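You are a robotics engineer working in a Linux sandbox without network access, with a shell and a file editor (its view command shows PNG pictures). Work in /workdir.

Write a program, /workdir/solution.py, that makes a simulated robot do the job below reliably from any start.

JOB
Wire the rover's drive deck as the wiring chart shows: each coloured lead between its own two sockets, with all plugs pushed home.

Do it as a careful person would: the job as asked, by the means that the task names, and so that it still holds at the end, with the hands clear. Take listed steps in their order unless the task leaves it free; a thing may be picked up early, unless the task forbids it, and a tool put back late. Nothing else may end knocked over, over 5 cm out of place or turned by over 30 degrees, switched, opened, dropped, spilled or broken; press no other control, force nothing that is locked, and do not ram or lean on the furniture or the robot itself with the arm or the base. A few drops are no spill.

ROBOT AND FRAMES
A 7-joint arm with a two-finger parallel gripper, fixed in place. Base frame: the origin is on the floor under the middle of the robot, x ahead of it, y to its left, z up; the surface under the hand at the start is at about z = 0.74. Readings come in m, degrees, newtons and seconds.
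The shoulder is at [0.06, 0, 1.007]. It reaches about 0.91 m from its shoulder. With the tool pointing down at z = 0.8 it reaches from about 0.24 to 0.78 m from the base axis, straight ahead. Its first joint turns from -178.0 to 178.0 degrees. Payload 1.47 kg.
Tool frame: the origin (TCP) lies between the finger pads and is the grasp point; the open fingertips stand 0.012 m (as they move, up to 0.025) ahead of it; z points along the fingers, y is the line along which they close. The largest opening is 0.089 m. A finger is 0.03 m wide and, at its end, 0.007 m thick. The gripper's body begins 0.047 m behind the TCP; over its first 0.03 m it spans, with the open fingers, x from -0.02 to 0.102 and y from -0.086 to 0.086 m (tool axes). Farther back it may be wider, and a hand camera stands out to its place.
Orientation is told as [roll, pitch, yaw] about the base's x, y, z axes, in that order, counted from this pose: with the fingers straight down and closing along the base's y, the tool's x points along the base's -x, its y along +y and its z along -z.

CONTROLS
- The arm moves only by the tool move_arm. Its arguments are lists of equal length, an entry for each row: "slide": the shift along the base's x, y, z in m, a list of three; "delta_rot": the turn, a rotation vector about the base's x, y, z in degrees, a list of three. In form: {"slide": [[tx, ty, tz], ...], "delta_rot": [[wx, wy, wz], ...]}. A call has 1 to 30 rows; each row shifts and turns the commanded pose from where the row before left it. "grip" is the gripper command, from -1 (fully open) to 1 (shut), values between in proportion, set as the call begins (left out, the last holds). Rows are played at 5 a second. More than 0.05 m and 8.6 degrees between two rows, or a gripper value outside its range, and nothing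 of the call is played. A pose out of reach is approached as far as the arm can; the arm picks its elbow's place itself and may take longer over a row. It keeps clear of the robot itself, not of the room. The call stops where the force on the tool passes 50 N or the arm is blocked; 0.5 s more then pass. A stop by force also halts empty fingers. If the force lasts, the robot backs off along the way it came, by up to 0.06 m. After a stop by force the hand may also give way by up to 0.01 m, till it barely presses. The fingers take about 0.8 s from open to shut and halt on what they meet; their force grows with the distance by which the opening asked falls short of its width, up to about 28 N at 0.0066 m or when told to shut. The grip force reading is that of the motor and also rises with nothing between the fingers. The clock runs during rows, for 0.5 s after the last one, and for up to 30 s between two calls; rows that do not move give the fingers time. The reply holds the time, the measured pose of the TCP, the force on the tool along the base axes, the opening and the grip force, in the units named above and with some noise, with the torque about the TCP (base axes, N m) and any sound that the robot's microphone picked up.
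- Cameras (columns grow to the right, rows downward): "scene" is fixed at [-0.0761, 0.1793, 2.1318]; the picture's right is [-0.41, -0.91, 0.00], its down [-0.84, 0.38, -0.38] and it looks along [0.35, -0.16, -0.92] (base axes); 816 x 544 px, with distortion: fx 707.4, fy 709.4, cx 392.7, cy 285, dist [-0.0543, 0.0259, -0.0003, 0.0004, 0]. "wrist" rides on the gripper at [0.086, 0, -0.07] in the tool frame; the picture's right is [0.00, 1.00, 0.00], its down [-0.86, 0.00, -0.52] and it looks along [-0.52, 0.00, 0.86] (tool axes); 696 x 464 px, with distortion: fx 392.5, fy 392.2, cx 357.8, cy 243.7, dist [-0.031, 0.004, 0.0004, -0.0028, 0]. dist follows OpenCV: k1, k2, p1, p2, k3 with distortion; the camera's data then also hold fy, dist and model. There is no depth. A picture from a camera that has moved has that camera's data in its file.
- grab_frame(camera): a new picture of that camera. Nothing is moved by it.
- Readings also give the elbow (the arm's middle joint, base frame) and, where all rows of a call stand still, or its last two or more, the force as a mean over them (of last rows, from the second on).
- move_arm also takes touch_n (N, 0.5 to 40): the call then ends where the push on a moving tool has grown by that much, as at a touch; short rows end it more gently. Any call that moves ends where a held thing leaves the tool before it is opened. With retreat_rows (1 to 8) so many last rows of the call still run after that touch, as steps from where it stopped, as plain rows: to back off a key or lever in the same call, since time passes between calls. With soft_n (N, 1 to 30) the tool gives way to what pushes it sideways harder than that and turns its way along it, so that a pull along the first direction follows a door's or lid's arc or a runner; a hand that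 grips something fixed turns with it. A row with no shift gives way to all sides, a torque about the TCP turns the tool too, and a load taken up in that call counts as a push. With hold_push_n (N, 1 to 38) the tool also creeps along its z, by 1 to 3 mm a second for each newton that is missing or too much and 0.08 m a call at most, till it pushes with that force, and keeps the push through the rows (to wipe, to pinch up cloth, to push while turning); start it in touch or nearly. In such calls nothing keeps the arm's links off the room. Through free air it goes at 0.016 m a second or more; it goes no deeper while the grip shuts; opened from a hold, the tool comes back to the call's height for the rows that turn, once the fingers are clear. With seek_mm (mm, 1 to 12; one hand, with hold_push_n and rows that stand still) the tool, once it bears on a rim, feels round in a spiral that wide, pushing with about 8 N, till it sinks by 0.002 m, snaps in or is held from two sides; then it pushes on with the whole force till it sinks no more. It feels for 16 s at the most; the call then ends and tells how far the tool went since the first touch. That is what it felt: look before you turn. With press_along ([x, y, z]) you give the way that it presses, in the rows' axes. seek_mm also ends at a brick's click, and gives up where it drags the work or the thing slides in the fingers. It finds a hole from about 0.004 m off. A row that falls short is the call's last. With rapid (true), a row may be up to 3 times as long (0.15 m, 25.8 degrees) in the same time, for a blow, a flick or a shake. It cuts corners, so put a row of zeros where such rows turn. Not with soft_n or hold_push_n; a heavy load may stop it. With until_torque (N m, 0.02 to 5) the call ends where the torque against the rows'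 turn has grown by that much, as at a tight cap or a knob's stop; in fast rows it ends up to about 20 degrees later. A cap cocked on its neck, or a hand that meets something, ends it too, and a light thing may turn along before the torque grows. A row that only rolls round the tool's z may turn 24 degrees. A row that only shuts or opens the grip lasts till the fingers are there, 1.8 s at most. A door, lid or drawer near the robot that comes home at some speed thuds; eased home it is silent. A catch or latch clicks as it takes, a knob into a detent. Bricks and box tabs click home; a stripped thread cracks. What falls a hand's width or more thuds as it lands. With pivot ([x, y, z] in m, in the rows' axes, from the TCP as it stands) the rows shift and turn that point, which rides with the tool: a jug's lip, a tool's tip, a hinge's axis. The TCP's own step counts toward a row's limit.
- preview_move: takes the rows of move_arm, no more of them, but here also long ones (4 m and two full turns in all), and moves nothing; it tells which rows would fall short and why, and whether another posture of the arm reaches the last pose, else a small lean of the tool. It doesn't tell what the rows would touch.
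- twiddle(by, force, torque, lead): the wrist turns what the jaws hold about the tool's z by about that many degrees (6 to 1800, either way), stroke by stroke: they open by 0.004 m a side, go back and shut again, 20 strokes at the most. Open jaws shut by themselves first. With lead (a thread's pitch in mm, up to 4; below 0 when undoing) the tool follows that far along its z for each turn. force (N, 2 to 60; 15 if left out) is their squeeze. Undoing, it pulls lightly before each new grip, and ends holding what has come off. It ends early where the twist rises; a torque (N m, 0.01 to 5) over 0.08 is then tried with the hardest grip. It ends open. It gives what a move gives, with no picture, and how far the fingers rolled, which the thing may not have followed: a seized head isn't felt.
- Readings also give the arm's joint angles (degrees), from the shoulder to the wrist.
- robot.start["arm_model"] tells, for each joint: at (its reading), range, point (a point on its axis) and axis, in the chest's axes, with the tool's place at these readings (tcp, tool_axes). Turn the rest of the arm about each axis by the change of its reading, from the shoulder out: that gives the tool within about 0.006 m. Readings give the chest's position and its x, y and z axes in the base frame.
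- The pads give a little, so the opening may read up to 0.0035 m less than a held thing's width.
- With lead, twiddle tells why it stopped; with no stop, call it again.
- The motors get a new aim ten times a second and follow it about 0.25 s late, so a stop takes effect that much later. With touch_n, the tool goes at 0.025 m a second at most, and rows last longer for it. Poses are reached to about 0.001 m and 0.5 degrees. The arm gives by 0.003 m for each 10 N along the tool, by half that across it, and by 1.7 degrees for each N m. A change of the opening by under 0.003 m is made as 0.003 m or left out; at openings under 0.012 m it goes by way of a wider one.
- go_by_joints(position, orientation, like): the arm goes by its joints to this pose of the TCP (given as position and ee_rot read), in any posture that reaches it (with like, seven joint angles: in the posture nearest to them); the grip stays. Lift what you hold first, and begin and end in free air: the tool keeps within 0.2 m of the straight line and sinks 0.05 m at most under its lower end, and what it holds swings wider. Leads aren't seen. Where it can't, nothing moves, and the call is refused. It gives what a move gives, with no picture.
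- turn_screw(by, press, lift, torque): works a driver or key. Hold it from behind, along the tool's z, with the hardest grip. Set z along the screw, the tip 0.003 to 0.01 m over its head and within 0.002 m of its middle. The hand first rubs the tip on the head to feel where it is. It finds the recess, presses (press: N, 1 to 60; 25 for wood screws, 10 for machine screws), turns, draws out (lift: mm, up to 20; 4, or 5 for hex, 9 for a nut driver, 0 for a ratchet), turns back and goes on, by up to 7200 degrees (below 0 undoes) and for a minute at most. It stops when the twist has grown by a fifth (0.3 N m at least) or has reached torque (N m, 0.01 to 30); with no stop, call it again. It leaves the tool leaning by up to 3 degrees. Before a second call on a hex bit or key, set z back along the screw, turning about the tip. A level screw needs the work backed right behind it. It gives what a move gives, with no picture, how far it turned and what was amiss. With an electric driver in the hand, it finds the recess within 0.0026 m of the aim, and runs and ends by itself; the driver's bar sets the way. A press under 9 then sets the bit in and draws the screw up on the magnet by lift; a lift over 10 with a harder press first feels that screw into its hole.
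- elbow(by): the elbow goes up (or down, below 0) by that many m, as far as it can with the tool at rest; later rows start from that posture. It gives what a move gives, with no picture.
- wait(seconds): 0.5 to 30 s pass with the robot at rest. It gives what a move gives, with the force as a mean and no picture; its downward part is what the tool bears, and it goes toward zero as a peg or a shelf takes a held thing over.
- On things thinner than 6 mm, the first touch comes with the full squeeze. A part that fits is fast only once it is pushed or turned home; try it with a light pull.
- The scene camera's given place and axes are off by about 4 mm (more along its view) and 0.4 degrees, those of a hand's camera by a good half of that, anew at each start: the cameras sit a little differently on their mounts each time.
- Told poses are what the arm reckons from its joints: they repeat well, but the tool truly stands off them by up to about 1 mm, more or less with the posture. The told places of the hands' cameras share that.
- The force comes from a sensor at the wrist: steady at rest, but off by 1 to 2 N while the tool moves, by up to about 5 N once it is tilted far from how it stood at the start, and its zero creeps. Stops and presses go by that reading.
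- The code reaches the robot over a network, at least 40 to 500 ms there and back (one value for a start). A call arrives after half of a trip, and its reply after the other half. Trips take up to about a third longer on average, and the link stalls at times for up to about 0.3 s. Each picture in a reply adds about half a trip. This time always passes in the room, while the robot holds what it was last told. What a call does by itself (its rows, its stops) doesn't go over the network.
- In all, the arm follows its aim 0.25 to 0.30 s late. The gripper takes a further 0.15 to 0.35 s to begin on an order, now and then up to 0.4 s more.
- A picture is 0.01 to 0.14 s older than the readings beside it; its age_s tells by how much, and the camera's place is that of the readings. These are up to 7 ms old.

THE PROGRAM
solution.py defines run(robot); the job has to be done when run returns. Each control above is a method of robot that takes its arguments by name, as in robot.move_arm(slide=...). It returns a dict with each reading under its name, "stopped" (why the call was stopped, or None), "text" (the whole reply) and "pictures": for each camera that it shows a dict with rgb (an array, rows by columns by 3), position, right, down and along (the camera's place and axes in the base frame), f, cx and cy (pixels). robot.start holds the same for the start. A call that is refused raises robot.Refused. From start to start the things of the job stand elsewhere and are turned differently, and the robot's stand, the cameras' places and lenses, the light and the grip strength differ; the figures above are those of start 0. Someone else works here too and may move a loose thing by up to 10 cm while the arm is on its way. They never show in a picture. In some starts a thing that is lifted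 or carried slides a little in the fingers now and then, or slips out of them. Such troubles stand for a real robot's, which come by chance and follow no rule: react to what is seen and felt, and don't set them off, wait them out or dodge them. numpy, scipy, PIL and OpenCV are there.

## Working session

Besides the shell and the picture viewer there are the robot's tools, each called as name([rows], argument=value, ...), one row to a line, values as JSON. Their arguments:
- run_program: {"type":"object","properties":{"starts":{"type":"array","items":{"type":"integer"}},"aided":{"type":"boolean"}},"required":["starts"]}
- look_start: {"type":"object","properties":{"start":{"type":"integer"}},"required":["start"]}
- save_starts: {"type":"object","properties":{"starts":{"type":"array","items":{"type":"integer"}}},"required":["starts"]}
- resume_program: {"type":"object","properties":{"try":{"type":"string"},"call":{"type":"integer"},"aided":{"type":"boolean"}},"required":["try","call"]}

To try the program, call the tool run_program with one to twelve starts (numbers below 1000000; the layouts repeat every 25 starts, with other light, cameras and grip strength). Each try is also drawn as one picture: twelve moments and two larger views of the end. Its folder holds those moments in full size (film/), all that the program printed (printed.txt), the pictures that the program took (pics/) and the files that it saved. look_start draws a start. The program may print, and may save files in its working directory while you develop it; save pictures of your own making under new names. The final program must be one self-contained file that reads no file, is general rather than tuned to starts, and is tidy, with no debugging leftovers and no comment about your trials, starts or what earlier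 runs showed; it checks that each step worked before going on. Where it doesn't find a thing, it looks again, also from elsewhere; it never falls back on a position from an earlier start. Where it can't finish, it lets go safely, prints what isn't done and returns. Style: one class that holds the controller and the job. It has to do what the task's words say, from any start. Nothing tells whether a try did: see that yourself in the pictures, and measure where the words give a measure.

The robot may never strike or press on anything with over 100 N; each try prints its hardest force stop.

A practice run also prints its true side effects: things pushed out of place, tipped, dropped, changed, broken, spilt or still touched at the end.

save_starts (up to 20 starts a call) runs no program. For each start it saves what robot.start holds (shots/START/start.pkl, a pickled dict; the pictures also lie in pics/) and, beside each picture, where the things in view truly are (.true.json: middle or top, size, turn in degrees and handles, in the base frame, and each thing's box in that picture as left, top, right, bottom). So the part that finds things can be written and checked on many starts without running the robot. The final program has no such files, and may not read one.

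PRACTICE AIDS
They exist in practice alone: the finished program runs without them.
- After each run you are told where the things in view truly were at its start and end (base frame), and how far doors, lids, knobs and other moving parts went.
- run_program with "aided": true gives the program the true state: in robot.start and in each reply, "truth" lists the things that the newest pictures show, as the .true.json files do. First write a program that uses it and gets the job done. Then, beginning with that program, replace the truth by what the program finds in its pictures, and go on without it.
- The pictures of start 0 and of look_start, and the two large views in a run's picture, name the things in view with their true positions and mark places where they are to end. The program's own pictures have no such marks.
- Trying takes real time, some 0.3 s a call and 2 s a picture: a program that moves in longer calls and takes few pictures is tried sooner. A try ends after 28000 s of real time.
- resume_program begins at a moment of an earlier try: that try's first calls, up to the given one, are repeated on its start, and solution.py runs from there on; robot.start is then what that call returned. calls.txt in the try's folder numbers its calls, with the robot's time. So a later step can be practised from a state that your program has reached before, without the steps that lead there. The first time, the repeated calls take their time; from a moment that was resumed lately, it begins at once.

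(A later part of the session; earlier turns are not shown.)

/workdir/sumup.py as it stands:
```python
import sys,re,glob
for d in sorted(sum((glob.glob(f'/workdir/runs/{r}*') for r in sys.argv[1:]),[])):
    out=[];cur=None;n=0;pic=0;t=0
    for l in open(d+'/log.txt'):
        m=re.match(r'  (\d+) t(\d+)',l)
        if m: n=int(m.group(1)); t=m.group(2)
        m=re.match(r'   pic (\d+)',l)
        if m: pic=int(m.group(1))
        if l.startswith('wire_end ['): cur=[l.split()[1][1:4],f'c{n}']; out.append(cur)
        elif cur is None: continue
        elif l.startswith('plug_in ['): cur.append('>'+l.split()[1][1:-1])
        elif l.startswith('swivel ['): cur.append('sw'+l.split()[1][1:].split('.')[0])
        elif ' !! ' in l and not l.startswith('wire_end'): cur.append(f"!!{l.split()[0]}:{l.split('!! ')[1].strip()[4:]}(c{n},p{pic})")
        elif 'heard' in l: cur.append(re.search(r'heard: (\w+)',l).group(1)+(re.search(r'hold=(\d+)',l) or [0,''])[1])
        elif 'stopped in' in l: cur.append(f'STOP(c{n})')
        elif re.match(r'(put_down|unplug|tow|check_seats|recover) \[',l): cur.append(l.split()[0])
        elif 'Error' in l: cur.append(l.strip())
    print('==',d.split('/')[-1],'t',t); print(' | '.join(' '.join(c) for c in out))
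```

```bash
cd /workdir && cat src/b_see.py src/b_zhand.py && cat devtail.py m1.py
```

```text
def cover(shot, solids):
    """A mask of the pixels that the convex hulls of some sets of points take up."""
    mask = np.zeros(shot.rgb.shape[:2], np.uint8)
    for points in solids:
        if ((points - shot.place) @ shot.axes[:, 2]).min() > .01:
            cv2.fillConvexPoly(mask, cv2.convexHull(project(shot, points).astype(np.int32)), 1)
    return mask.astype(np.float32)


def finger_solids(opening):
    """Hulls round the two fingers and their knuckles, in the tool frame."""
    tip = FINGERTIP + .002 - .012 * (opening / .089) ** 2
    inner = opening / 2 - .001
    parts = [np.vstack([corners((-.017, .017), (inner, inner + .011), (tip,)),
                        corners((-.017, .017), (inner, inner + .026), (tip - .035, tip - .07))]),
             corners((-.02, .02), (inner, inner + .042), (tip - .042, tip - .08))]
    return [part * (1, side, 1) for part in parts for side in (-1, 1)]


def table_white(shot):
    """The colour of the grey table, which fills most of the picture."""
    pixels = shot.rgb[shot.clear > .5][::7]
    grey = (np.ptp(pixels, axis=1) < .22 * pixels.max(1)) & (pixels.max(1) > .2)
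    return np.median(pixels[grey], axis=0)


def develop(shot, white):
    """Adds hue, saturation, value and the table's brightness nearby, all with the table taken as neutral."""
    shot.ceiling = 1 / white.max()
    rgb = np.minimum(shot.rgb / white, shot.ceiling).astype(np.float32)
    _, shot.tint, shot.value = cv2.split(cv2.cvtColor(rgb, cv2.COLOR_RGB2HSV))
    bare = (shot.tint < .18) * (shot.value > .5) * (shot.value < min(1.35, .9 * shot.ceiling)) * shot.clear + 1e-3
    size = (int(np.clip(.07 * shot.lens[0, 0] / shot.range, 35, 151)),) * 2
    shot.ground = cv2.blur(bare * np.clip(shot.value, .5, 1.35), size) / cv2.blur(bare, size)
    burnt = np.maximum(shot.rgb / white, (shot.rgb > .985) * 1.8 * shot.ground[..., None])
    shot.hsv = cv2.cvtColor(burnt.astype(np.float32), cv2.COLOR_RGB2HSV)


def likeness(shot, colour):
    """How much each pixel looks like a lead of this colour, from 0 to 1."""
    if colour not in shot.maps:
        if COLOURS[colour] is None:
            span = np.maximum(np.minimum(1.9 * shot.ground, shot.ceiling) - shot.ground, .15)
            found = ramp((shot.value - shot.ground) / span, .2, .6) * ramp(shot.tint, .24, .16)
        else:
            hue, saturation, value = cv2.split(shot.hsv)
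            low, high, usual = COLOURS[colour]
            off = np.abs(wrap(hue - (low + high) / 2)) - (high - low) / 2
            found = ramp(off, 2.5, -1.5) * ramp(saturation, .35 * usual, .7 * usual) * ramp(saturation * value, .08, .2)
        shot.maps[colour] = (found * shot.clear).astype(np.float32)
    return shot.maps[colour]


def outline(shot, pixels, solids, blur):
    """How far each pixel lies inside the picture of some convex solids, from 0 to 1."""
    inside = np.zeros(len(pixels))
    for points in solids:
        hull = cv2.convexHull(project(shot, points).astype(np.float32))[:, 0].astype(float)
        normals = unit((np.roll(hull, -1, 0) - hull)[:, ::-1] * (1, -1))
        beyond = (pixels @ normals.T - (hull * normals).sum(1)).max(1)
        inside = np.maximum(inside, np.clip(.5 - (beyond - BLEED) / blur, 0, 1))
    return inside


def plug_solids(plug, parts=(BODY, SLEEVE, STUB)):
    axes = plug_axes(plug)
    return [plug[:3] + part @ axes.T for part in parts]


def patch_round(shot, colour, point):
    """Pixels round a point, how much they look like the colour, how far they count, and pixels to a metre."""
    scale = shot.lens[0, 0] / max((point - shot.place) @ shot.axes[:, 2], .05)
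    reach, step = .036 * scale, max(1, int(scale / 1100))
    offsets = np.mgrid[-int(reach):int(reach) + 1:step, -int(reach):int(reach) + 1:step].reshape(2, -1).T
    pixels = offsets[np.hypot(*offsets.T) < reach] + project(shot, point).astype(int)
    pixels = pixels[((pixels >= 0) & (pixels < shot.rgb.shape[1::-1])).all(1)]
    at = pixels[:, 1], pixels[:, 0]
    others = np.max([likeness(shot, other)[at] for other in COLOURS if other not in (colour, 'white')], axis=0)
    weight = shot.clear[at] * (1 - shot.mimics[colour][at]) * (1 - .6 * others)
    return pixels.astype(float), likeness(shot, colour)[at], weight, scale, step


def fit_plug(shots, colour, guess, table):
    """The pose of a loose plug that best explains the pictures, and how well it does so, up to 1."""
    units = np.array([.001, .001, .001, 4, 4, 8])
    plug = np.array(guess, float)
    for blur, flat in ((.005, False), (.0016, False), (.0016, True)):
        if flat and (abs(plug[4]) > 8 or plug[2] > table + .0115):
            break
        patches = [patch_round(shot, colour, plug[:3]) for shot in shots]

        def misfit(change, start=plug, patches=patches, blur=blur, flat=flat):
            trial = start + change * units
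            solids = plug_solids(trial)
            errors = [(outline(shot, pixels, solids, max(blur * scale, 2)) - like) * weight * step * 1100 / scale
                      for shot, (pixels, like, weight, scale, step) in zip(shots, patches)]
            length, radius = PINS[colour]
            lowest = min(solids[0][:, 2].min(), trial[2] - (length - radius) * np.sin(np.radians(trial[4])) - radius) - table
            firm = 300 if flat else 1 if len(shots) > 1 else 3
            return np.concatenate(errors + [[min(lowest, 0) / .0007, firm * np.arcsinh(lowest / .008),
                                             firm * trial[4] / 60, firm * trial[5] / 20]])

        plug = plug + units * least_squares(misfit, np.zeros(6), jac=slopes(misfit), max_nfev=12,
                                            xtol=1e-2, ftol=1e-3).x
    marks = []
    for shot, (pixels, like, weight, scale, step) in zip(shots, patches):
        body, tail = (outline(shot, pixels, plug_solids(plug, parts), 1) for parts in ((BODY,), (SLEEVE, STUB)))
        rim = outline(shot, pixels, plug_solids(plug, (BODY * (1.4, 1.7, 1.7),)), 1) * (1 - body) * (1 - tail)
        tail = tail * (1 - body)
        fill, spill, cord = ((like * weight) @ part / (weight @ part + 1) for part in (body, rim, tail))
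        seen = min(weight @ body / (.024 * .016), weight @ rim / (.024 * .016)) * (step / scale) ** 2
        marks.append((fill - spill - .5 * max(0.0, .5 - cord)) * ramp(seen, .2, .55))
    return plug, float(min(marks))


def locate_plug(shots, colour, lump, table):
    """The best fit of a plug, lying, tail up or standing, to a lump of its colour in the last picture."""
    sight = unit(lump - shots[-1].place)
    fits = []
    for dip in (0, 30, 65):
        rest = table + max(.008, .003 + .021 * np.sin(np.radians(dip)))
        heights = rest + (np.arange(0, .05, .004) if len(shots) > 1 else np.zeros(1))
        plugs = np.array([(*(lump + sight * (z - lump[2]) / sight[2]), yaw, dip, 0) for z in heights for yaw in range(0, 360, 10)])
        spine = plugs[:, None, :3] - np.arange(-.008, .032, .003)[:, None] * plug_axes(plugs.T)[:, None, :, 0]
        score = sum(sample(shot, cv2.blur(likeness(shot, colour), (3, 3)), spine).mean(1) for shot in shots)
        fits.append(fit_plug(shots, colour, plugs[score.argmax()], table))
        if fits[-1][1] > .85 or fits[-1][1] < .2:
            break
    return max(fits, key=lambda fit: fit[1])


def slopes(function, step=.15):
    """The Jacobian of a function by steps that are wide enough to see past the pixel grid."""
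    def jacobian(at):
        here = function(at)
        return np.stack([(function(at + step * way) - here) / step for way in np.eye(len(at))], axis=1)
    return jacobian


def lumps(shot, colour, centre, reach, table):
    """Where patches of a colour that could be plugs show on the table, within reach of a point."""
    grid = level_grid(np.array([centre[0], centre[1], table + .009]), reach, reach, .0015)
    like = sample(shot, likeness(shot, colour) * (1 - shot.mimics[colour]), grid)
    lump = cv2.GaussianBlur(like, (0, 0), 4) * (cv2.blur(like, (35, 35)) < .42)
    found = []
    while lump.max() > .45 and len(found) < 6:
        found.append(grid[np.unravel_index(lump.argmax(), lump.shape)])
        lump[np.linalg.norm(grid - found[-1], axis=-1) < .026] = 0
    return found


def chart_points(pose, across, along):
    """Points on the chart's face; its pose is x, y of the middle of its foot, z of the table, and its bearing."""
    pose = np.asarray(pose)[..., None, :]
    angle, lean = np.radians(pose[..., 3]), np.radians(CHART.lean)
    back = along * np.sin(lean)
    return np.stack([pose[..., 0] + back * np.cos(angle) - across * np.sin(angle),
                     pose[..., 1] + back * np.sin(angle) + across * np.cos(angle),
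                     pose[..., 2] + along * np.cos(lean)], -1)


def drawn(pose, places):
    """Where the chart draws places of the deck."""
    places = np.asarray(places)
    return chart_points(pose, places[:, 1], CHART.middle + CHART.squeeze * places[:, 0])


def find_chart(shot, near):
    """The chart's pose, from the green, amber and blue blocks that it draws, and how well they match."""
    def match(poses, blur, step):
        total = 0
        for x0, x1, y0, y1, colours in BLOCKS[:3]:
            places = corners(np.arange(x0 - .012 + step / 2, x1 + .012, step), np.arange(y0 - .012 + step / 2, y1 + .012, step))
            inside = (places[:, 0] > x0) & (places[:, 0] < x1) & (places[:, 1] > y0) & (places[:, 1] < y1)
            like = sample(shot, maps[colours, blur], drawn(poses, places))
            total = total + (like[:, inside].mean(1) - like[:, ~inside].mean(1)) / 3
        return total

    maps = {(colours, blur): cv2.GaussianBlur(np.minimum(1, sum(likeness(shot, c) for c in colours)), (0, 0), blur)
            for *_, colours in BLOCKS[:3] for blur in (4, 1)}
    poses = corners(near[0] + np.arange(-.09, .14, .012), near[1] + np.arange(-.25, .25, .012), near[2:3], range(-30, 31, 5))
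    pose = poses[match(poses, 4, .012).argmax()]
    units = np.array([[.005, 0, 0, 0], [0, .005, 0, 0], [0, 0, 0, 2]])
    best = minimize(lambda change: -match((pose + change @ units)[None], 1, .003)[0], np.zeros(3), method='Nelder-Mead',
                    options={'initial_simplex': np.vstack([np.zeros(3), np.eye(3)]), 'xatol': .05})
    return pose + best.x @ units, -best.fun


def read_dots(shot, pose, sockets):
    """Which socket the chart gives to each colour, or None unless each dot plainly has its own colour."""
    spread = corners((-.003, 0, .003), (-.003, 0, .003))
    dots = np.array([drawn(pose, np.array(place) + spread) for place in sockets.values()])
    if sample(shot, shot.clear, dots).min() < .99:
        return None
    pale = ramp(sample(shot, shot.tint, dots), .26, .18) * ramp(sample(shot, shot.value, dots), .7, .9)
    votes = np.array([(sample(shot, likeness(shot, colour), dots) if COLOURS[colour] else pale).mean(1)
                      for colour in COLOURS])
    rows, columns = linear_sum_assignment(-votes)
    if np.sort(votes[rows, columns])[1] < .5:
        return None
    return dict(zip(COLOURS, (list(sockets)[column] for column in columns)))


def edge_strength(shot, hold, lateral):
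    """How marked the edges are that a held plug would show, for arrays of tips and angles: body, then pin."""
    angle = np.radians(hold.angle)[:, None]
    along = np.stack([np.sin(angle), 0 * angle, np.cos(angle)], -1)
    facing = np.stack([np.cos(angle), 0 * angle, -np.sin(angle)], -1)
    length, radius = PINS[hold.colour]
    middle = hold.tip[:, None] - length * along

    def rim(balls, extreme=None):
        """The outward change of brightness at the outline of balls: along, across, radius, way in the picture."""
        u, y, r, way = np.array(balls, float).T
        outward = np.stack([np.sin(np.radians(way)), -np.cos(np.radians(way))], -1)
        options = []
        for v in ((.0055, -.0055) if extreme else (0,)):
            centres = shot.tcp + (middle + u[:, None] * along + v * facing + (y + lateral)[:, None] * (0, 1, 0)) @ shot.tool.T
            depth = (centres - shot.place) @ shot.axes[:, 2]
            options.append(project(shot, centres) + outward * (r * shot.lens[0, 0] / depth)[..., None])
        at = np.where(((options[0] - options[-1]) * outward).sum(-1, keepdims=True) > 0, options[0], options[-1])
        outer, inner = (cv2.remap(shot.tone, *(at + side * outward).astype(np.float32).transpose(2, 0, 1), cv2.INTER_CUBIC)
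                        for side in (1, -1))
        return outer - inner

    def marked(change, usual):
        return change / (np.abs(change) + usual)

    def edge(balls, extreme=True, usual=.12):
        return marked(np.linalg.norm(rim(balls, extreme).mean(1), axis=-1), usual)

    body = 2 * edge([(.0095, side * y, .0025, 0) for side in (-1, 1) for y in (.0034, .0042, .005)])
    for side in (-1, 1):
        body = body + edge([(u, side * .0055, .0025, side * 90) for u in (-.008, -.004, 0, .004, .008)])
        body = body + .5 * edge([(.0095, side * .0055, .0025, side * 45)])
        body = body + .5 * edge([(-.0095, side * .0055, .0025, 180), (-.0095, side * .0055, .0025, side * 150)])
        body = body + .3 * edge([(-.016, 0, .0038, side * 90), (-.02, 0, .0033, side * 90)], False)
    tip = rim([(length - radius, 0, radius, way) for way in (-70, -45, -20, 0, 20, 45, 70)]).mean(-1)
    return body, marked(tip, .04).mean(1)


def fit_hold(shot, hold, spread):
    """The hold that best explains a picture of a plug in the fingers, and how marked its edges and its pin are.

    The spread is how far the hold is in doubt: across the line of sight, along it, and in its angle.
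    """
    length = PINS[hold.colour][0]
    middle = hold.tip - length * in_tool(hold.angle)
    sight = unit(middle - LENS)
    across = np.cross((0, 1, 0), sight)

    def holds(changes):
        angle = hold.angle + changes[:, 2]
        tips = middle + changes[:, :1] * across + changes[:, 1:2] * sight + length * np.array([in_tool(a) for a in angle])
        return SimpleNamespace(colour=hold.colour, tip=tips, angle=angle)

    best, lateral = np.zeros(3), 0.0
    for reach, steps in ((3 * np.array(spread), (.0004, .0015, 4)), ((.0006, .002, 6), (.0001, .0005, 1))):
        changes = best + corners(*(np.arange(-int(r / s), int(r / s) + 1) * s for r, s in zip(reach, steps)))
        body, pin = edge_strength(shot, holds(changes), lateral)
        index = (body + 1.5 * pin - .25 * np.log1p((changes / spread) ** 2).sum(1)).argmax()
        best = changes[index]
        lateral = max(np.arange(-.001, .0011, .0001), key=lambda y: edge_strength(shot, holds(best[None]), y)[0][0])
    found = holds(best[None])
    return SimpleNamespace(colour=hold.colour, tip=found.tip[0] + (0, lateral, 0), angle=found.angle[0]), body[index], pin[index]


# ---- development wrapper ----
import pickle, time, os, traceback, functools
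np.set_printoptions(precision=4, suppress=True, linewidth=220)
LOG = open('log.txt', 'w')
def log(*a): print(*a, file=LOG, flush=True)
def short(v):
    if isinstance(v, SimpleNamespace): return 'shot' if hasattr(v, 'rgb') else short(vars(v))
    if isinstance(v, dict): return '{' + ' '.join(f'{k}:{short(x)}' for k, x in v.items()) + '}'
    if isinstance(v, (list, tuple, np.ndarray)): return '[' + ' '.join(short(x) for x in list(v)[:8]) + ']'
    if isinstance(v, (float, np.floating)): return f'{v:.4f}' if abs(v) < 1.5 else f'{v:.1f}'
    return str(v)
class Spy:
    def __init__(s, robot): s.r = robot; s.start = robot.start; s.Refused = robot.Refused; s.n = 0; s.t = 0; s.pic = None
    def __getattr__(s, name):
        def call(**k):
            s.n += 1
            r = getattr(s.r, name)(**k)
            s.truth = r.get('truth')
            if name == 'grab_frame': s.pic = r['pictures'][k['camera']]
            elif name == 'preview_move':
                if 'short' in r['text']: log('     pv', r['text'][:150])
            else:
                s.t = r['t']
                R = Rotation.from_euler('xyz', r['ee_rot'], degrees=True).as_matrix() @ tool_axes(180, 0)
                extra = [l for l in r['text'].split('\n') if not l.startswith(('joints allow', 'stops so far')) and l.split(':')[0] not in ('t','position','ee_rot','force','moment','opening','grip_force','joint angles','elbow','chest position','chest axes','mean force','mean moment')]
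                opts = ' '.join(f'{a[:4]}={short(b)}' for a, b in k.items() if a in ('grip', 'hold_push_n', 'soft_n', 'seek_mm', 'touch_n'))
                log(f"  {s.n} t{r['t']:.0f} {name[:2]}{len(k.get('slide', ''))} {opts}", short(r['position']), short(tool_angles(R).round(1) + 0.), 'F', r['force'], 'M', r['moment'], r['opening'], r['grip_force'], 'J', np.round(r['joint angles']).astype(int).tolist() if len(k.get('slide', 'x' * 20)) > 12 else '', ' '.join(extra)[:200])
            return r
        return call
class Dev(Wiring):
    shots = 0
    def look(self):
        shot = super().look(); self.shots += 1
        T = self.robot.truth or []
        q = dict(self.robot.pic); q.update(tcp=self.tcp, R=self.axes, truth=T, opening=self.state['opening'], mount=self.mount, white=self.white, deck=self.deck, skew=self.skew, chart=self.chart, seated=dict(self.seated), held=vars(self.held).copy() if self.held else None, call=self.robot.n)
        q['rgb'] = None; cv2.imwrite(f'q{self.shots:03d}.png', self.robot.pic['rgb'][..., ::-1]); pickle.dump(q, open(f'q{self.shots:03d}.pkl', 'wb'))
        extra = ''
        if self.held:
            P = [x for x in T if x['name'] == self.held.colour + ' plug' and np.linalg.norm(np.array(x['centre']) - self.tcp) < .07]
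            mid = self.held.tip - (PINS[self.held.colour][0] - .001) * in_tool(self.held.angle); way = self.axes @ in_tool(self.held.angle)
            extra = f"believed {(mid * 1000).round(1)} a{self.held.angle:.0f} off-vertical {np.degrees(np.arccos(-way[2])):.0f}"
            for x in P[:1]: extra += f" | true {((np.array(x['centre']) - self.tcp) @ self.axes * 1000).round(1)} off-vertical {x['tilt']} at {x['centre']}"
        log('   pic', self.shots, extra)
        return shot
    def see_held(self, shot):
        a = self.held; b = fit_hold(shot, a, (.003, .003, 10)); r = super().see_held(shot)
        log('   held moved', ((self.held.tip - a.tip) * 1000).round(1), f'free angle {b[0].angle:.0f} marks {b[1]:.1f} {b[2]:.2f}')
        return r
    def relocate(self, shots, colour, plug):
        t = time.process_time(); fit = super().relocate(shots, colour, plug); t = time.process_time() - t
        P = [x for x in self.robot.truth or [] if x['name'] == colour + ' plug' and np.linalg.norm(np.array(x['centre']) - fit[:3]) < .04]
        log('   refit', short(fit), f'{t:.1f}s', *[f"err {((fit[:3] - .001 * plug_axes(fit)[:, 0] - x['centre']) * 1000).round(1)} yaw {wrap(2 * (fit[3] - x['yaw'] - 90)) / 2:.0f} true dip {90 - x['tilt']}" for x in P])
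        return fit
def traced(name):
    inner = getattr(Dev, name)
    def call(self, *a, **k):
        if name not in QUIET: log(f'{name}', short(a), f'call {self.robot.n}')
        try: r = inner(self, *a, **k)
        except Trouble as e: log(f'{name} !! {e}'); raise
        if r is not None: log(f' {name} ->', short(r[:3] if name == 'entries' else r))
        return r
    setattr(Dev, name, call)
QUIET = ('entries', 'lay_way', 'find_plugs', 'push_home')
for name in QUIET + ('wire_end', 'take', 'bring_first', 'bring_second', 'plug_in', 'swivel', 'put_down', 'unplug', 'check_seats', 'tow'):
    if hasattr(Dev, name): traced(name)
START = int(os.getcwd().split('start')[-1].split('_')[0]) if 'start' in os.getcwd() else -1
def run(robot):
    w = Dev(Spy(robot))
    try:
        w.survey()
        log('deck', w.deck, w.skew, w.mount, w.chart, w.order(), w.expected)
        for c in w.order():
            for attempt in range(4):
                if all(n in w.seated for n in w.plan[c]): break
                try: w.wire_end(c)
                except Trouble as e:
                    if w.held:
                        if w.anchor(c) is None or w.tcp[2] > .82:
                            yaw = w.pose[1]; base = w.socket(w.anchor(c) or w.plan[c][0]); way = w.lay_way(w.anchor(c) or w.plan[c][0], w.plan[c][1])
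                            if abs(wrap(way - bearing(base - SHOULDER))) < 155: yaw = way
                            w.fly(w.carrying(base + .14 * UP + .08 * heading(way), yaw, 0), w.carrying(base + .22 * heading(way) - .015 * UP, yaw, 30))
                        w.let_go()
    except Exception: log(traceback.format_exc())
    if not w.held:
        w.unwind(w.viewpoint(w.deck, .4, 0, 35)); w.look()
    print(w.seated)
```

```bash
cd /workdir && python3 sumup.py 018 && cat show.py | head -40 && cat dev3.py
```

```text
== 018_start0 t 817
ora c18 >6 snap14 | ora c60 >RR snap24 | yel c91 >2 snap24 | yel c120 >LM snap24 | pin c145 >8 STOP(c169) STOP(c171) STOP(c173) STOP(c174) STOP(c180) snap14 | pin c187 >RADIO snap24 | blu c212 >3 snap31 | blu c257 >RF snap24 | pur c282 !!bring_first:hand fell short(c299,p84) | pur c302 !!take:fingers did not close on the plug(c320,p89) | pur c320 !!take:plug is out of reach(c329,p93) | pur c329 !!take:plug is out of reach(c339,p97) | red c339 >1 snap24 | red c376 >BATTERY snap24 | gre c402 >5 sw13 !!plug_in:plug did not go home(c451,p127) | gre c455 >5 sw14 !!plug_in:plug did not go home(c503,p142) | gre c507 >5 sw14 snap24 | gre c541 >LR sw13 snap24 | whi c577 >4 snap24 | whi c608 >LF snap24
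== 018_start2 t 731
ora c18 >6 snap24 | ora c48 >RR !!plug_in:plug did not go home(c87,p28) | ora c90 !!take:fingers did not close on the plug(c104,p31) | ora c104 !!take:fingers did not close on the plug(c119,p34) | yel c119 >2 snap24 | yel c149 >LM !!plug_in:plug did not go home(c188,p53) | yel c191 !!take:plug does not keep still(c208,p59) | yel c208 !!take:plug does not keep still(c227,p65) | pin c227 >8 snap24 | pin c259 >RADIO snap24 | blu c284 !!bring_first:hand fell short(c306,p83) | blu c309 >3 sw33 snap24 | blu c347 >RF snap24 | pur c372 !!bring_first:hand fell short(c390,p104) | pur c394 !!take:plug is out of reach(c402,p108) | pur c402 !!take:plug is out of reach(c412,p112) | pur c412 !!take:plug is out of reach(c422,p116) | red c422 >1 snap24 | red c453 >BATTERY snap24 | gre c479 >5 sw14 snap24 | gre c513 >LR snap24 | whi c538 !!bring_first:socket is out of reach(c555,p150) | whi c579 !!take:plug is out of reach(c592,p152) | whi c592 !!take:plug is out of reach(c629,p154) | whi c629 !!take:plug is out of reach(c653,p156)
== 018_start5 t 745
ora c18 !!take:plug is not where it was(c65,p12) | ora c65 !!take:plug is out of reach(c112,p15) | ora c112 !!take:plug is not where it was(c133,p17) | ora c133 !!take:plug is not where it was(c147,p19) | yel c147 !!bring_first:socket is out of reach(c165,p23) | yel c206 !!bring_first:socket is out of reach(c223,p28) | yel c264 >2 snap14 | yel c311 !!take:plug is out of reach(c316,p43) | pin c316 >8 snap24 | pin c347 >RADIO snap24 | blu c372 >3 snap31 | blu c419 >RF !!plug_in:plug is not seen in the fingers(c435,p74) | blu c439 >RF snap24 | pur c464 >7 sw14 snap24 | pur c506 >RM snap24 | red c531 >1 snap24 | red c560 >BATTERY snap14 | gre c591 >5 sw14 snap24 | gre c626 >LR snap24 | whi c651 !!bring_first:socket is out of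 reach(c668,p135) | whi c712 >4 snap24 | whi c748 >LF sw19 snap24
== 018_start7 t 742
ora c18 >6 pop !!plug_in:plug did not go home(c64,p21) | ora c67 !!take:hand fell short(c80,p23) | ora c80 !!find_plugs:hand fell short(c81,p23) !!take:hand fell short(c81,p23) | ora c81 !!find_plugs:hand fell short(c82,p23) !!take:hand fell short(c82,p23) | yel c82 !!find_plugs:hand fell short(c83,p23) !!take:hand fell short(c83,p23) | yel c83 !!find_plugs:hand fell short(c84,p23) !!take:hand fell short(c84,p23) | yel c84 !!find_plugs:hand fell short(c85,p23) !!take:hand fell short(c85,p23) | yel c85 !!find_plugs:hand fell short(c86,p23) !!take:hand fell short(c86,p23) | pin c86 !!find_plugs:hand fell short(c87,p23) !!take:hand fell short(c87,p23) | pin c87 !!find_plugs:hand fell short(c88,p23) !!take:hand fell short(c88,p23) | pin c88 !!find_plugs:hand fell short(c89,p23) !!take:hand fell short(c89,p23) | pin c89 >8 !!plug_in:plug did not go home(c135,p35) | blu c138 >3 snap24 | blu c167 >RF snap24 | pur c192 >7 snap24 | pur c232 >RM snap24 | red c257 >1 snap24 | red c289 >BATTERY !!plug_in:plug did not go home(c328,p84) | red c331 !!take:fingers did not close on the plug(c345,p87) | red c345 !!take:fingers did not close on the plug(c360,p90) | gre c360 !!bring_first:socket is out of reach(c378,p94) | gre c419 >5 snap24 | gre c451 >LR snap24 | whi c479 !!bring_first:socket is out of reach(c499,p115) | whi c541 !!take:plug is not where it was(c545,p117) | whi c545 !!take:plug is not where it was(c551,p119) | whi c551 !!take:plug is not where it was(c557,p121)
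import sys,re
# show.py run [from [to]] : compact log
f=sys.argv[1]; a=int(sys.argv[2]) if len(sys.argv)>2 else 0; b=int(sys.argv[3]) if len(sys.argv)>3 else 10**9
n=0
for l in open(f'/workdir/runs/{f}/log.txt'):
    m=re.match(r'  (\d+) t',l)
    if m: n=int(m.group(1))
    if re.match(r'  File|    [a-z ~^]{2}|Trace|During|$',l) and not l.startswith('     pv'): continue
    if a<=n<=b: print(re.sub(r'(?<=[ \[-])0\.(?=\d)','.',l.rstrip()).replace(', ',' ').replace(' J','')[:210])
import pickle,glob,time,os,sys,numpy as np
np.set_printoptions(precision=4,suppress=True,linewidth=180)
exec(compile(''.join(open(f).read() for f in sorted(glob.glob('/workdir/src/[a-d]_*.py'))),'src','exec'))
class FakeRobot:
    def grab_frame(s,camera): return {'pictures':{'wrist':s.q}}
def load(f):
    "returns a Wiring in the state of that picture, the shot and the record"
    q=pickle.load(open(f,'rb'))
    if q['rgb'] is None: q['rgb']=cv2.imread(f[:-4]+'.png')[...,::-1].copy()
    r=FakeRobot(); r.q=q
    r.start=dict(position=q['tcp'],ee_rot=Rotation.from_matrix(q['R']@tool_axes(180,0).T).as_euler('xyz',degrees=True),force=[0,0,0],moment=[0,0,0],text='',opening=q.get('opening',.016))
    r.start['joint angles']=[0]*7
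    w=Wiring(r)
    if 'deck' in q:
        w.mount,w.white,w.deck,w.skew,w.chart,w.seated=[q[k] for k in('mount','white','deck','skew','chart','seated')]; w.found_deck=w.white is not None
        w.held=SimpleNamespace(**q['held']) if q['held'] else None
    return w,w.look(),q
def true_plug(q,colour,near,r=.06):
    P=[x for x in q['truth'] or [] if x['name']==colour+' plug' and np.linalg.norm(np.array(x['centre'])-near)<r]
    return min(P,key=lambda x:np.linalg.norm(np.array(x['centre'])-near)) if P else None
```

View /workdir/start0/pics/000_scene.png

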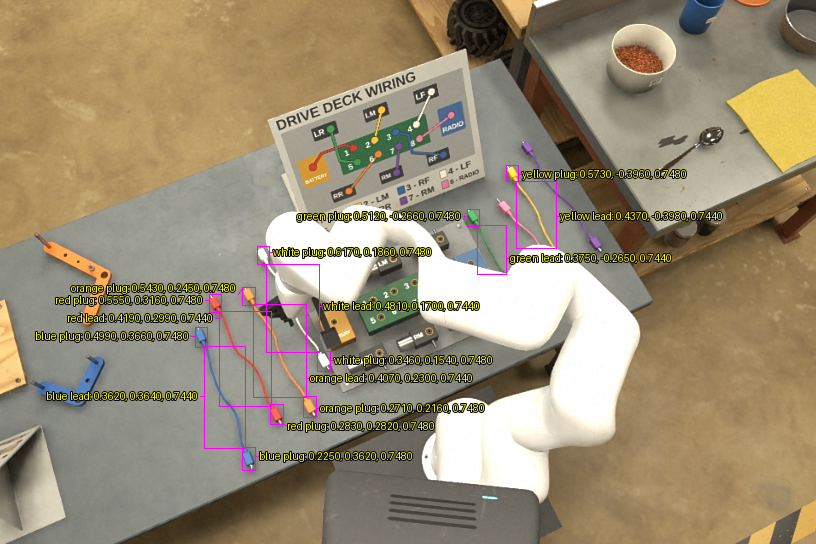

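```bash
cd /workdir && python3 show.py 018_start2 48 88; python3 show.py 018_start2 160 190
```

```text
  48 t67 mo5  [.3739 -.0994 .9714] [-89.6 -28.1] F [.4 .4 .4] M [-.08 .07 .05] .0259 .0
wire_end [orange] call 48
take [orange] call 48
  49 t70 go0  [.4353 .1707 1.1695] [89.8 17.9] F [.2 .2 .5] M [-.05 .03 .02] .0259 .1 [21 -15 -5 102 16 88 -74]
   pic 17
 find_plugs -> [[[.3665 .1146 .7550 85.0 -4.3 -17.5]] shot]
  53 t73 mo10 grip=0.4200 [.2456 .1089 .9149] [85.0 42.2] F [.2 .7 .9] M [-.17 .04 .04] .0259 .1
   pic 18
   refit [.3667 .1146 .7570 89.2 33.0 -18.2] .3s
  56 t75 mo5 grip=0.4200 [.3667 .1226 .8509] [89.3 27.0] F [.5 .4 .4] M [-.07 .08 .06] .0259 .0
   pic 19
   refit [.3673 .1146 .7558 89.3 32.8 -15.0] .3s
  59 t77 mo5  [.3673 .1080 .7819] [89.3 27.0] F [.3 .3 .2] M [-.05 .05 .05] .0259 .1
  60 t78 mo1 grip=1.0000 [.3674 .1080 .7819] [89.3 27.0] F [.6 .0 .6] M [-.05 .07 .06] .016 27.9
  61 t80 mo2  [.3674 .1084 .8213] [89.4 27.4] F [.1 .7 .3] M [-.1 .02 .03] .016 28.5
   pic 20 believed [-5.5  0.  27.1] a30 off-vertical 57
   held moved [-5.5  0.  -5.3] free angle 31 marks 4.2 .14
bring_second [RR 6] call 62
 entries -> [[119.7 -30.0] [134.7 -30.0] [104.7 -30.0]]
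  64 t83 mo13  [.2968 .0167 .8538] [119.5 -30.1] F [-.6 -.5 -.2] M [.08 -.06 .06] .016 27.7 [20 -43 9 176 -32 50 -71]
plug_in [RR] call 64
   pic 21 believed [-11.    0.   21.8] a30 off-vertical 0
   held moved [2.3 0.  2.4] free angle 32 marks 4.1 .09
  66 t85 mo4  [.3001 .0180 .8255] [119.5 -30.8] F [-6.0 -2.3 25.0] M [-.42 .05 .04] .0163 27.5
  67 t87 mo6 hold=12 soft=1 [.2986 .0165 .8254] [119.5 -30.2] F [-1.2 -1.6 12.8] M [-.22 -.11 .04] .0163 27.2
   pic 22 believed [-8.7  0.  24.2] a30 off-vertical 1
  69 t88 mo6 hold=24 soft=1 [.2986 .0172 .8253] [119.6 -30.2] F [-2.6 .7 24.1] M [-.29 -.08 -.01] .0163 27.8
   pic 23 believed [-8.7  0.  24.2] a30 off-vertical 2
  71 t90 mo3 hold=14 [.2959 .0208 .8236] [119.7 -34.9] F [-.6 3.7 14.2] M [-.01 -.23 .14] .0163 28.0
  72 t92 mo6 hold=24 soft=1 [.2954 .0233 .8223] [119.5 -36.6] F [-1.5 2.5 22.5] M [-.31 -.27 .07] .0163 28.1
   pic 24 believed [-8.7  0.  24.2] a30 off-vertical 7
  74 t94 mo6 hold=14 [.2990 .0150 .8252] [119.3 -26.4] F [1.3 1.6 13.6] M [-.05 -.24 .11] .016 27.6
  75 t95 mo6 hold=24 soft=1 [.2992 .0161 .8250] [119.1 -26.8] F [-1.1 -1.0 25.4] M [-.31 -.13 .03] .016 28.0
   pic 25 believed [-8.7  0.  24.2] a30 off-vertical 3
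  77 t98 mo8 hold=14 [.2919 .0258 .8202] [119.0 -41.1] F [.8 3.6 13.3] M [-.14 -.31 .11] .016 27.9
  78 t100 mo6 hold=24 soft=1 [.2911 .0286 .8181] [118.7 -42.6] F [-2.0 3.6 21.9] M [-.41 -.27 .02] .016 28.0
   pic 26 believed [-8.7  0.  24.2] a30 off-vertical 13
  80 t102 mo11 hold=14 [.2989 .0139 .8249] [119.0 -22.5] F [.1 -1.9 16.2] M [-.23 -.16 .09] .016 27.9
  81 t104 mo6 hold=24 soft=1 [.2993 .0144 .8247] [118.8 -22.8] F [-.5 -1.0 24.5] M [-.36 -.15 -.02] .016 27.7
   pic 27 believed [-8.7  0.  24.2] a30 off-vertical 7
  83 t106 mo6 hold=14 [.2946 .0216 .8220] [118.9 -32.7] F [1.2 3.1 15.1] M [-.13 -.26 .03] .016 27.7
  84 t108 mo6 hold=31 soft=1 [.2924 .0271 .8166] [118.4 -33.1] F [-3.8 5.9 25.0] M [-.22 -.16 .0] .016 27.7
   pic 28 believed [-8.7  0.  24.2] a30 off-vertical 3
 push_home -> False
  86 t110 mo4 hold=2 soft=1 [.2888 .0232 .8166] [118.3 -32.3] F [-.5 -.1 4.0] M [-.09 -.09 .02] .016 28.3
  87 t111 mo3  [.2882 .0228 .8605] [118.4 -32.1] F [-.1 .0 -.7] M [-.02 -.01 .01] .016 28.5
plug_in !! the plug did not go home
wire_end !! the plug did not go home
 lay_way -> 80
  88 t114 mo13  [.4100 .1102 .7949] [80.0 29.9] F [.3 .4 .5] M [-.11 .06 .04] .016 28.1 [39 0 -31 153 61 32 -126]
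  160 t197 mo5  [.4430 .1115 .7829] [73.5 25.1] F [.6 .6 .3] M [-.08 .11 .05] .0259 .0
  161 t199 mo1 grip=1.0000 [.4430 .1116 .7830] [73.5 25.1] F [.4 1.1 .6] M [-.15 .08 .03] .0163 27.7
  162 t200 mo2  [.4425 .1114 .8230] [73.9 25.8] F [.6 .7 .2] M [-.09 .1 .04] .0163 28.1
   pic 45 believed [-6.   0.  26.4] a30 off-vertical 56 | true [-7.   0.  27.7] off-vertical 52 at [.444 .117 .795]
   held moved [1.2 1.1 1.2] free angle 23 marks 5.1 .33
bring_second [LM 2] call 163
 entries -> [[-14.8 -30.0] [-29.8 -30.0] [.2485 -30.0]]
  165 t204 mo19  [.5008 -.1142 .8614] [-14.8 -29.8] F [1.2 .2 -.1] M [.0 .16 .05] .0163 27.7 [-3 29 -14 96 5 86 -4]
plug_in [LM] call 165
   pic 46 believed [-4.7  1.1 27.6] a30 off-vertical 0 | true [-6.8 -.3 27.4] off-vertical 5 at [.482 -.109 .841]
   held moved [ .6 -.4  .5] free angle 20 marks 4.4 .47
  167 t206 mo4  [.5015 -.1151 .8223] [-14.8 -30.1] F [1.1 .3 .2] M [-.03 .12 .06] .0163 28.0
  168 t208 mo6 hold=12 soft=1 [.5029 -.1151 .8157] [-14.8 -31.4] F [2.5 -.1 8.7] M [.03 .29 .07] .0163 28.1
   pic 47 believed [-4.2  .7 28.1] a30 off-vertical 1 | true [-6.4 -0.  27. ] off-vertical 6 at [.484 -.11 .796]
  170 t210 mo6 hold=24 soft=1 [.5045 -.1153 .8147] [-14.8 -32.9] F [1.3 .7 24.4] M [.18 .66 .06] .0163 28.0
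   pic 48 believed [-4.2  .7 28.1] a30 off-vertical 3 | true [-6.8 -0.  26.7] off-vertical 8 at [.485 -.11 .796]
  172 t211 mo3 hold=14 [.5072 -.1165 .8131] [-14.8 -37.4] F [4.9 .1 12.4] M [.17 .32 .01] .0163 28.3
  173 t213 mo6 hold=24 soft=1 [.5089 -.1165 .8119] [-14.8 -39.2] F [4.0 .8 23.2] M [.2 .69 .09] .0163 28.6
   pic 49 believed [-4.2  .7 28.1] a30 off-vertical 9 | true [-6.8  .4 27.4] off-vertical 15 at [.487 -.111 .795]
  175 t215 mo6 hold=14 [.5019 -.1145 .8160] [-14.8 -29.2] F [3.1 -.4 17.7] M [.07 .45 .05] .0163 27.8
  176 t217 mo6 hold=24 soft=1 [.5024 -.1146 .8158] [-14.8 -29.9] F [2.2 .1 22.2] M [.09 .58 .09] .016 27.9
   pic 50 believed [-4.2  .7 28.1] a30 off-vertical 0 | true [-7.4  .6 27.1] off-vertical 6 at [.483 -.11 .796]
  178 t219 mo8 hold=14 [.5110 -.1173 .8089] [-14.9 -44.9] F [3.6 -.1 11.6] M [.07 .32 .06] .016 28.0
  179 t221 mo6 hold=24 soft=1 [.5130 -.1174 .8072] [-15.1 -46.9] F [3.3 -.3 23.4] M [.24 .81 -.02] .016 27.2
   pic 51 believed [-4.2  .7 28.1] a30 off-vertical 17 | true [-7.3  .2 27.2] off-vertical 25 at [.489 -.111 .794]
  181 t224 mo11 hold=14 [.4995 -.1136 .8168] [-14.8 -26.2] F [2.7 -.3 16.6] M [-.02 .43 .05] .016 28.0
  182 t226 mo6 hold=24 soft=1 [.5000 -.1140 .8165] [-14.8 -26.9] F [1.7 -.3 24.3] M [.17 .64 .05] .016 27.7
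   pic 52 believed [-4.2  .7 28.1] a30 off-vertical 3 | true [-7.4  0.  26.7] off-vertical 5 at [.482 -.109 .796]
  184 t228 mo6 hold=14 [.5057 -.1156 .8124] [-14.7 -36.9] F [3.9 .1 11.8] M [.07 .39 .08] .016 28.2
  185 t229 mo6 hold=31 soft=1 [.5108 -.1165 .8082] [-14.9 -39.2] F [6.5 -1.5 26.8] M [.18 .79 .0] .016 28.1
   pic 53 believed [-4.2  .7 28.1] a30 off-vertical 9 | true [-9.2  .6 25.8] off-vertical 26 at [.488 -.111 .794]
 push_home -> False
  187 t231 mo4 hold=2 soft=1 [.5084 -.1157 .8086] [-14.7 -38.5] F [1.0 .7 4.7] M [.03 .3 .07] .016 27.6
  188 t232 mo3  [.5078 -.1153 .8524] [-14.7 -38.0] F [1.4 .5 -.1] M [-.03 .16 .09] .016 27.9
plug_in !! the plug did not go home
wire_end !! the plug did not go home
 lay_way -> 80
  189 t236 mo19  [.4473 .1034 .7943] [80.0 30.0] F [.5 1.1 .4] M [-.16 .08 .05] .016 27.8 [20 6 -14 146 60 36 -126]
  190 t238 mo1 grip=0.4200 [.4473 .1034 .7943] [80.0 30.0] F [.6 .8 .2] M [-.1 .09 .06] .0259 .0
```

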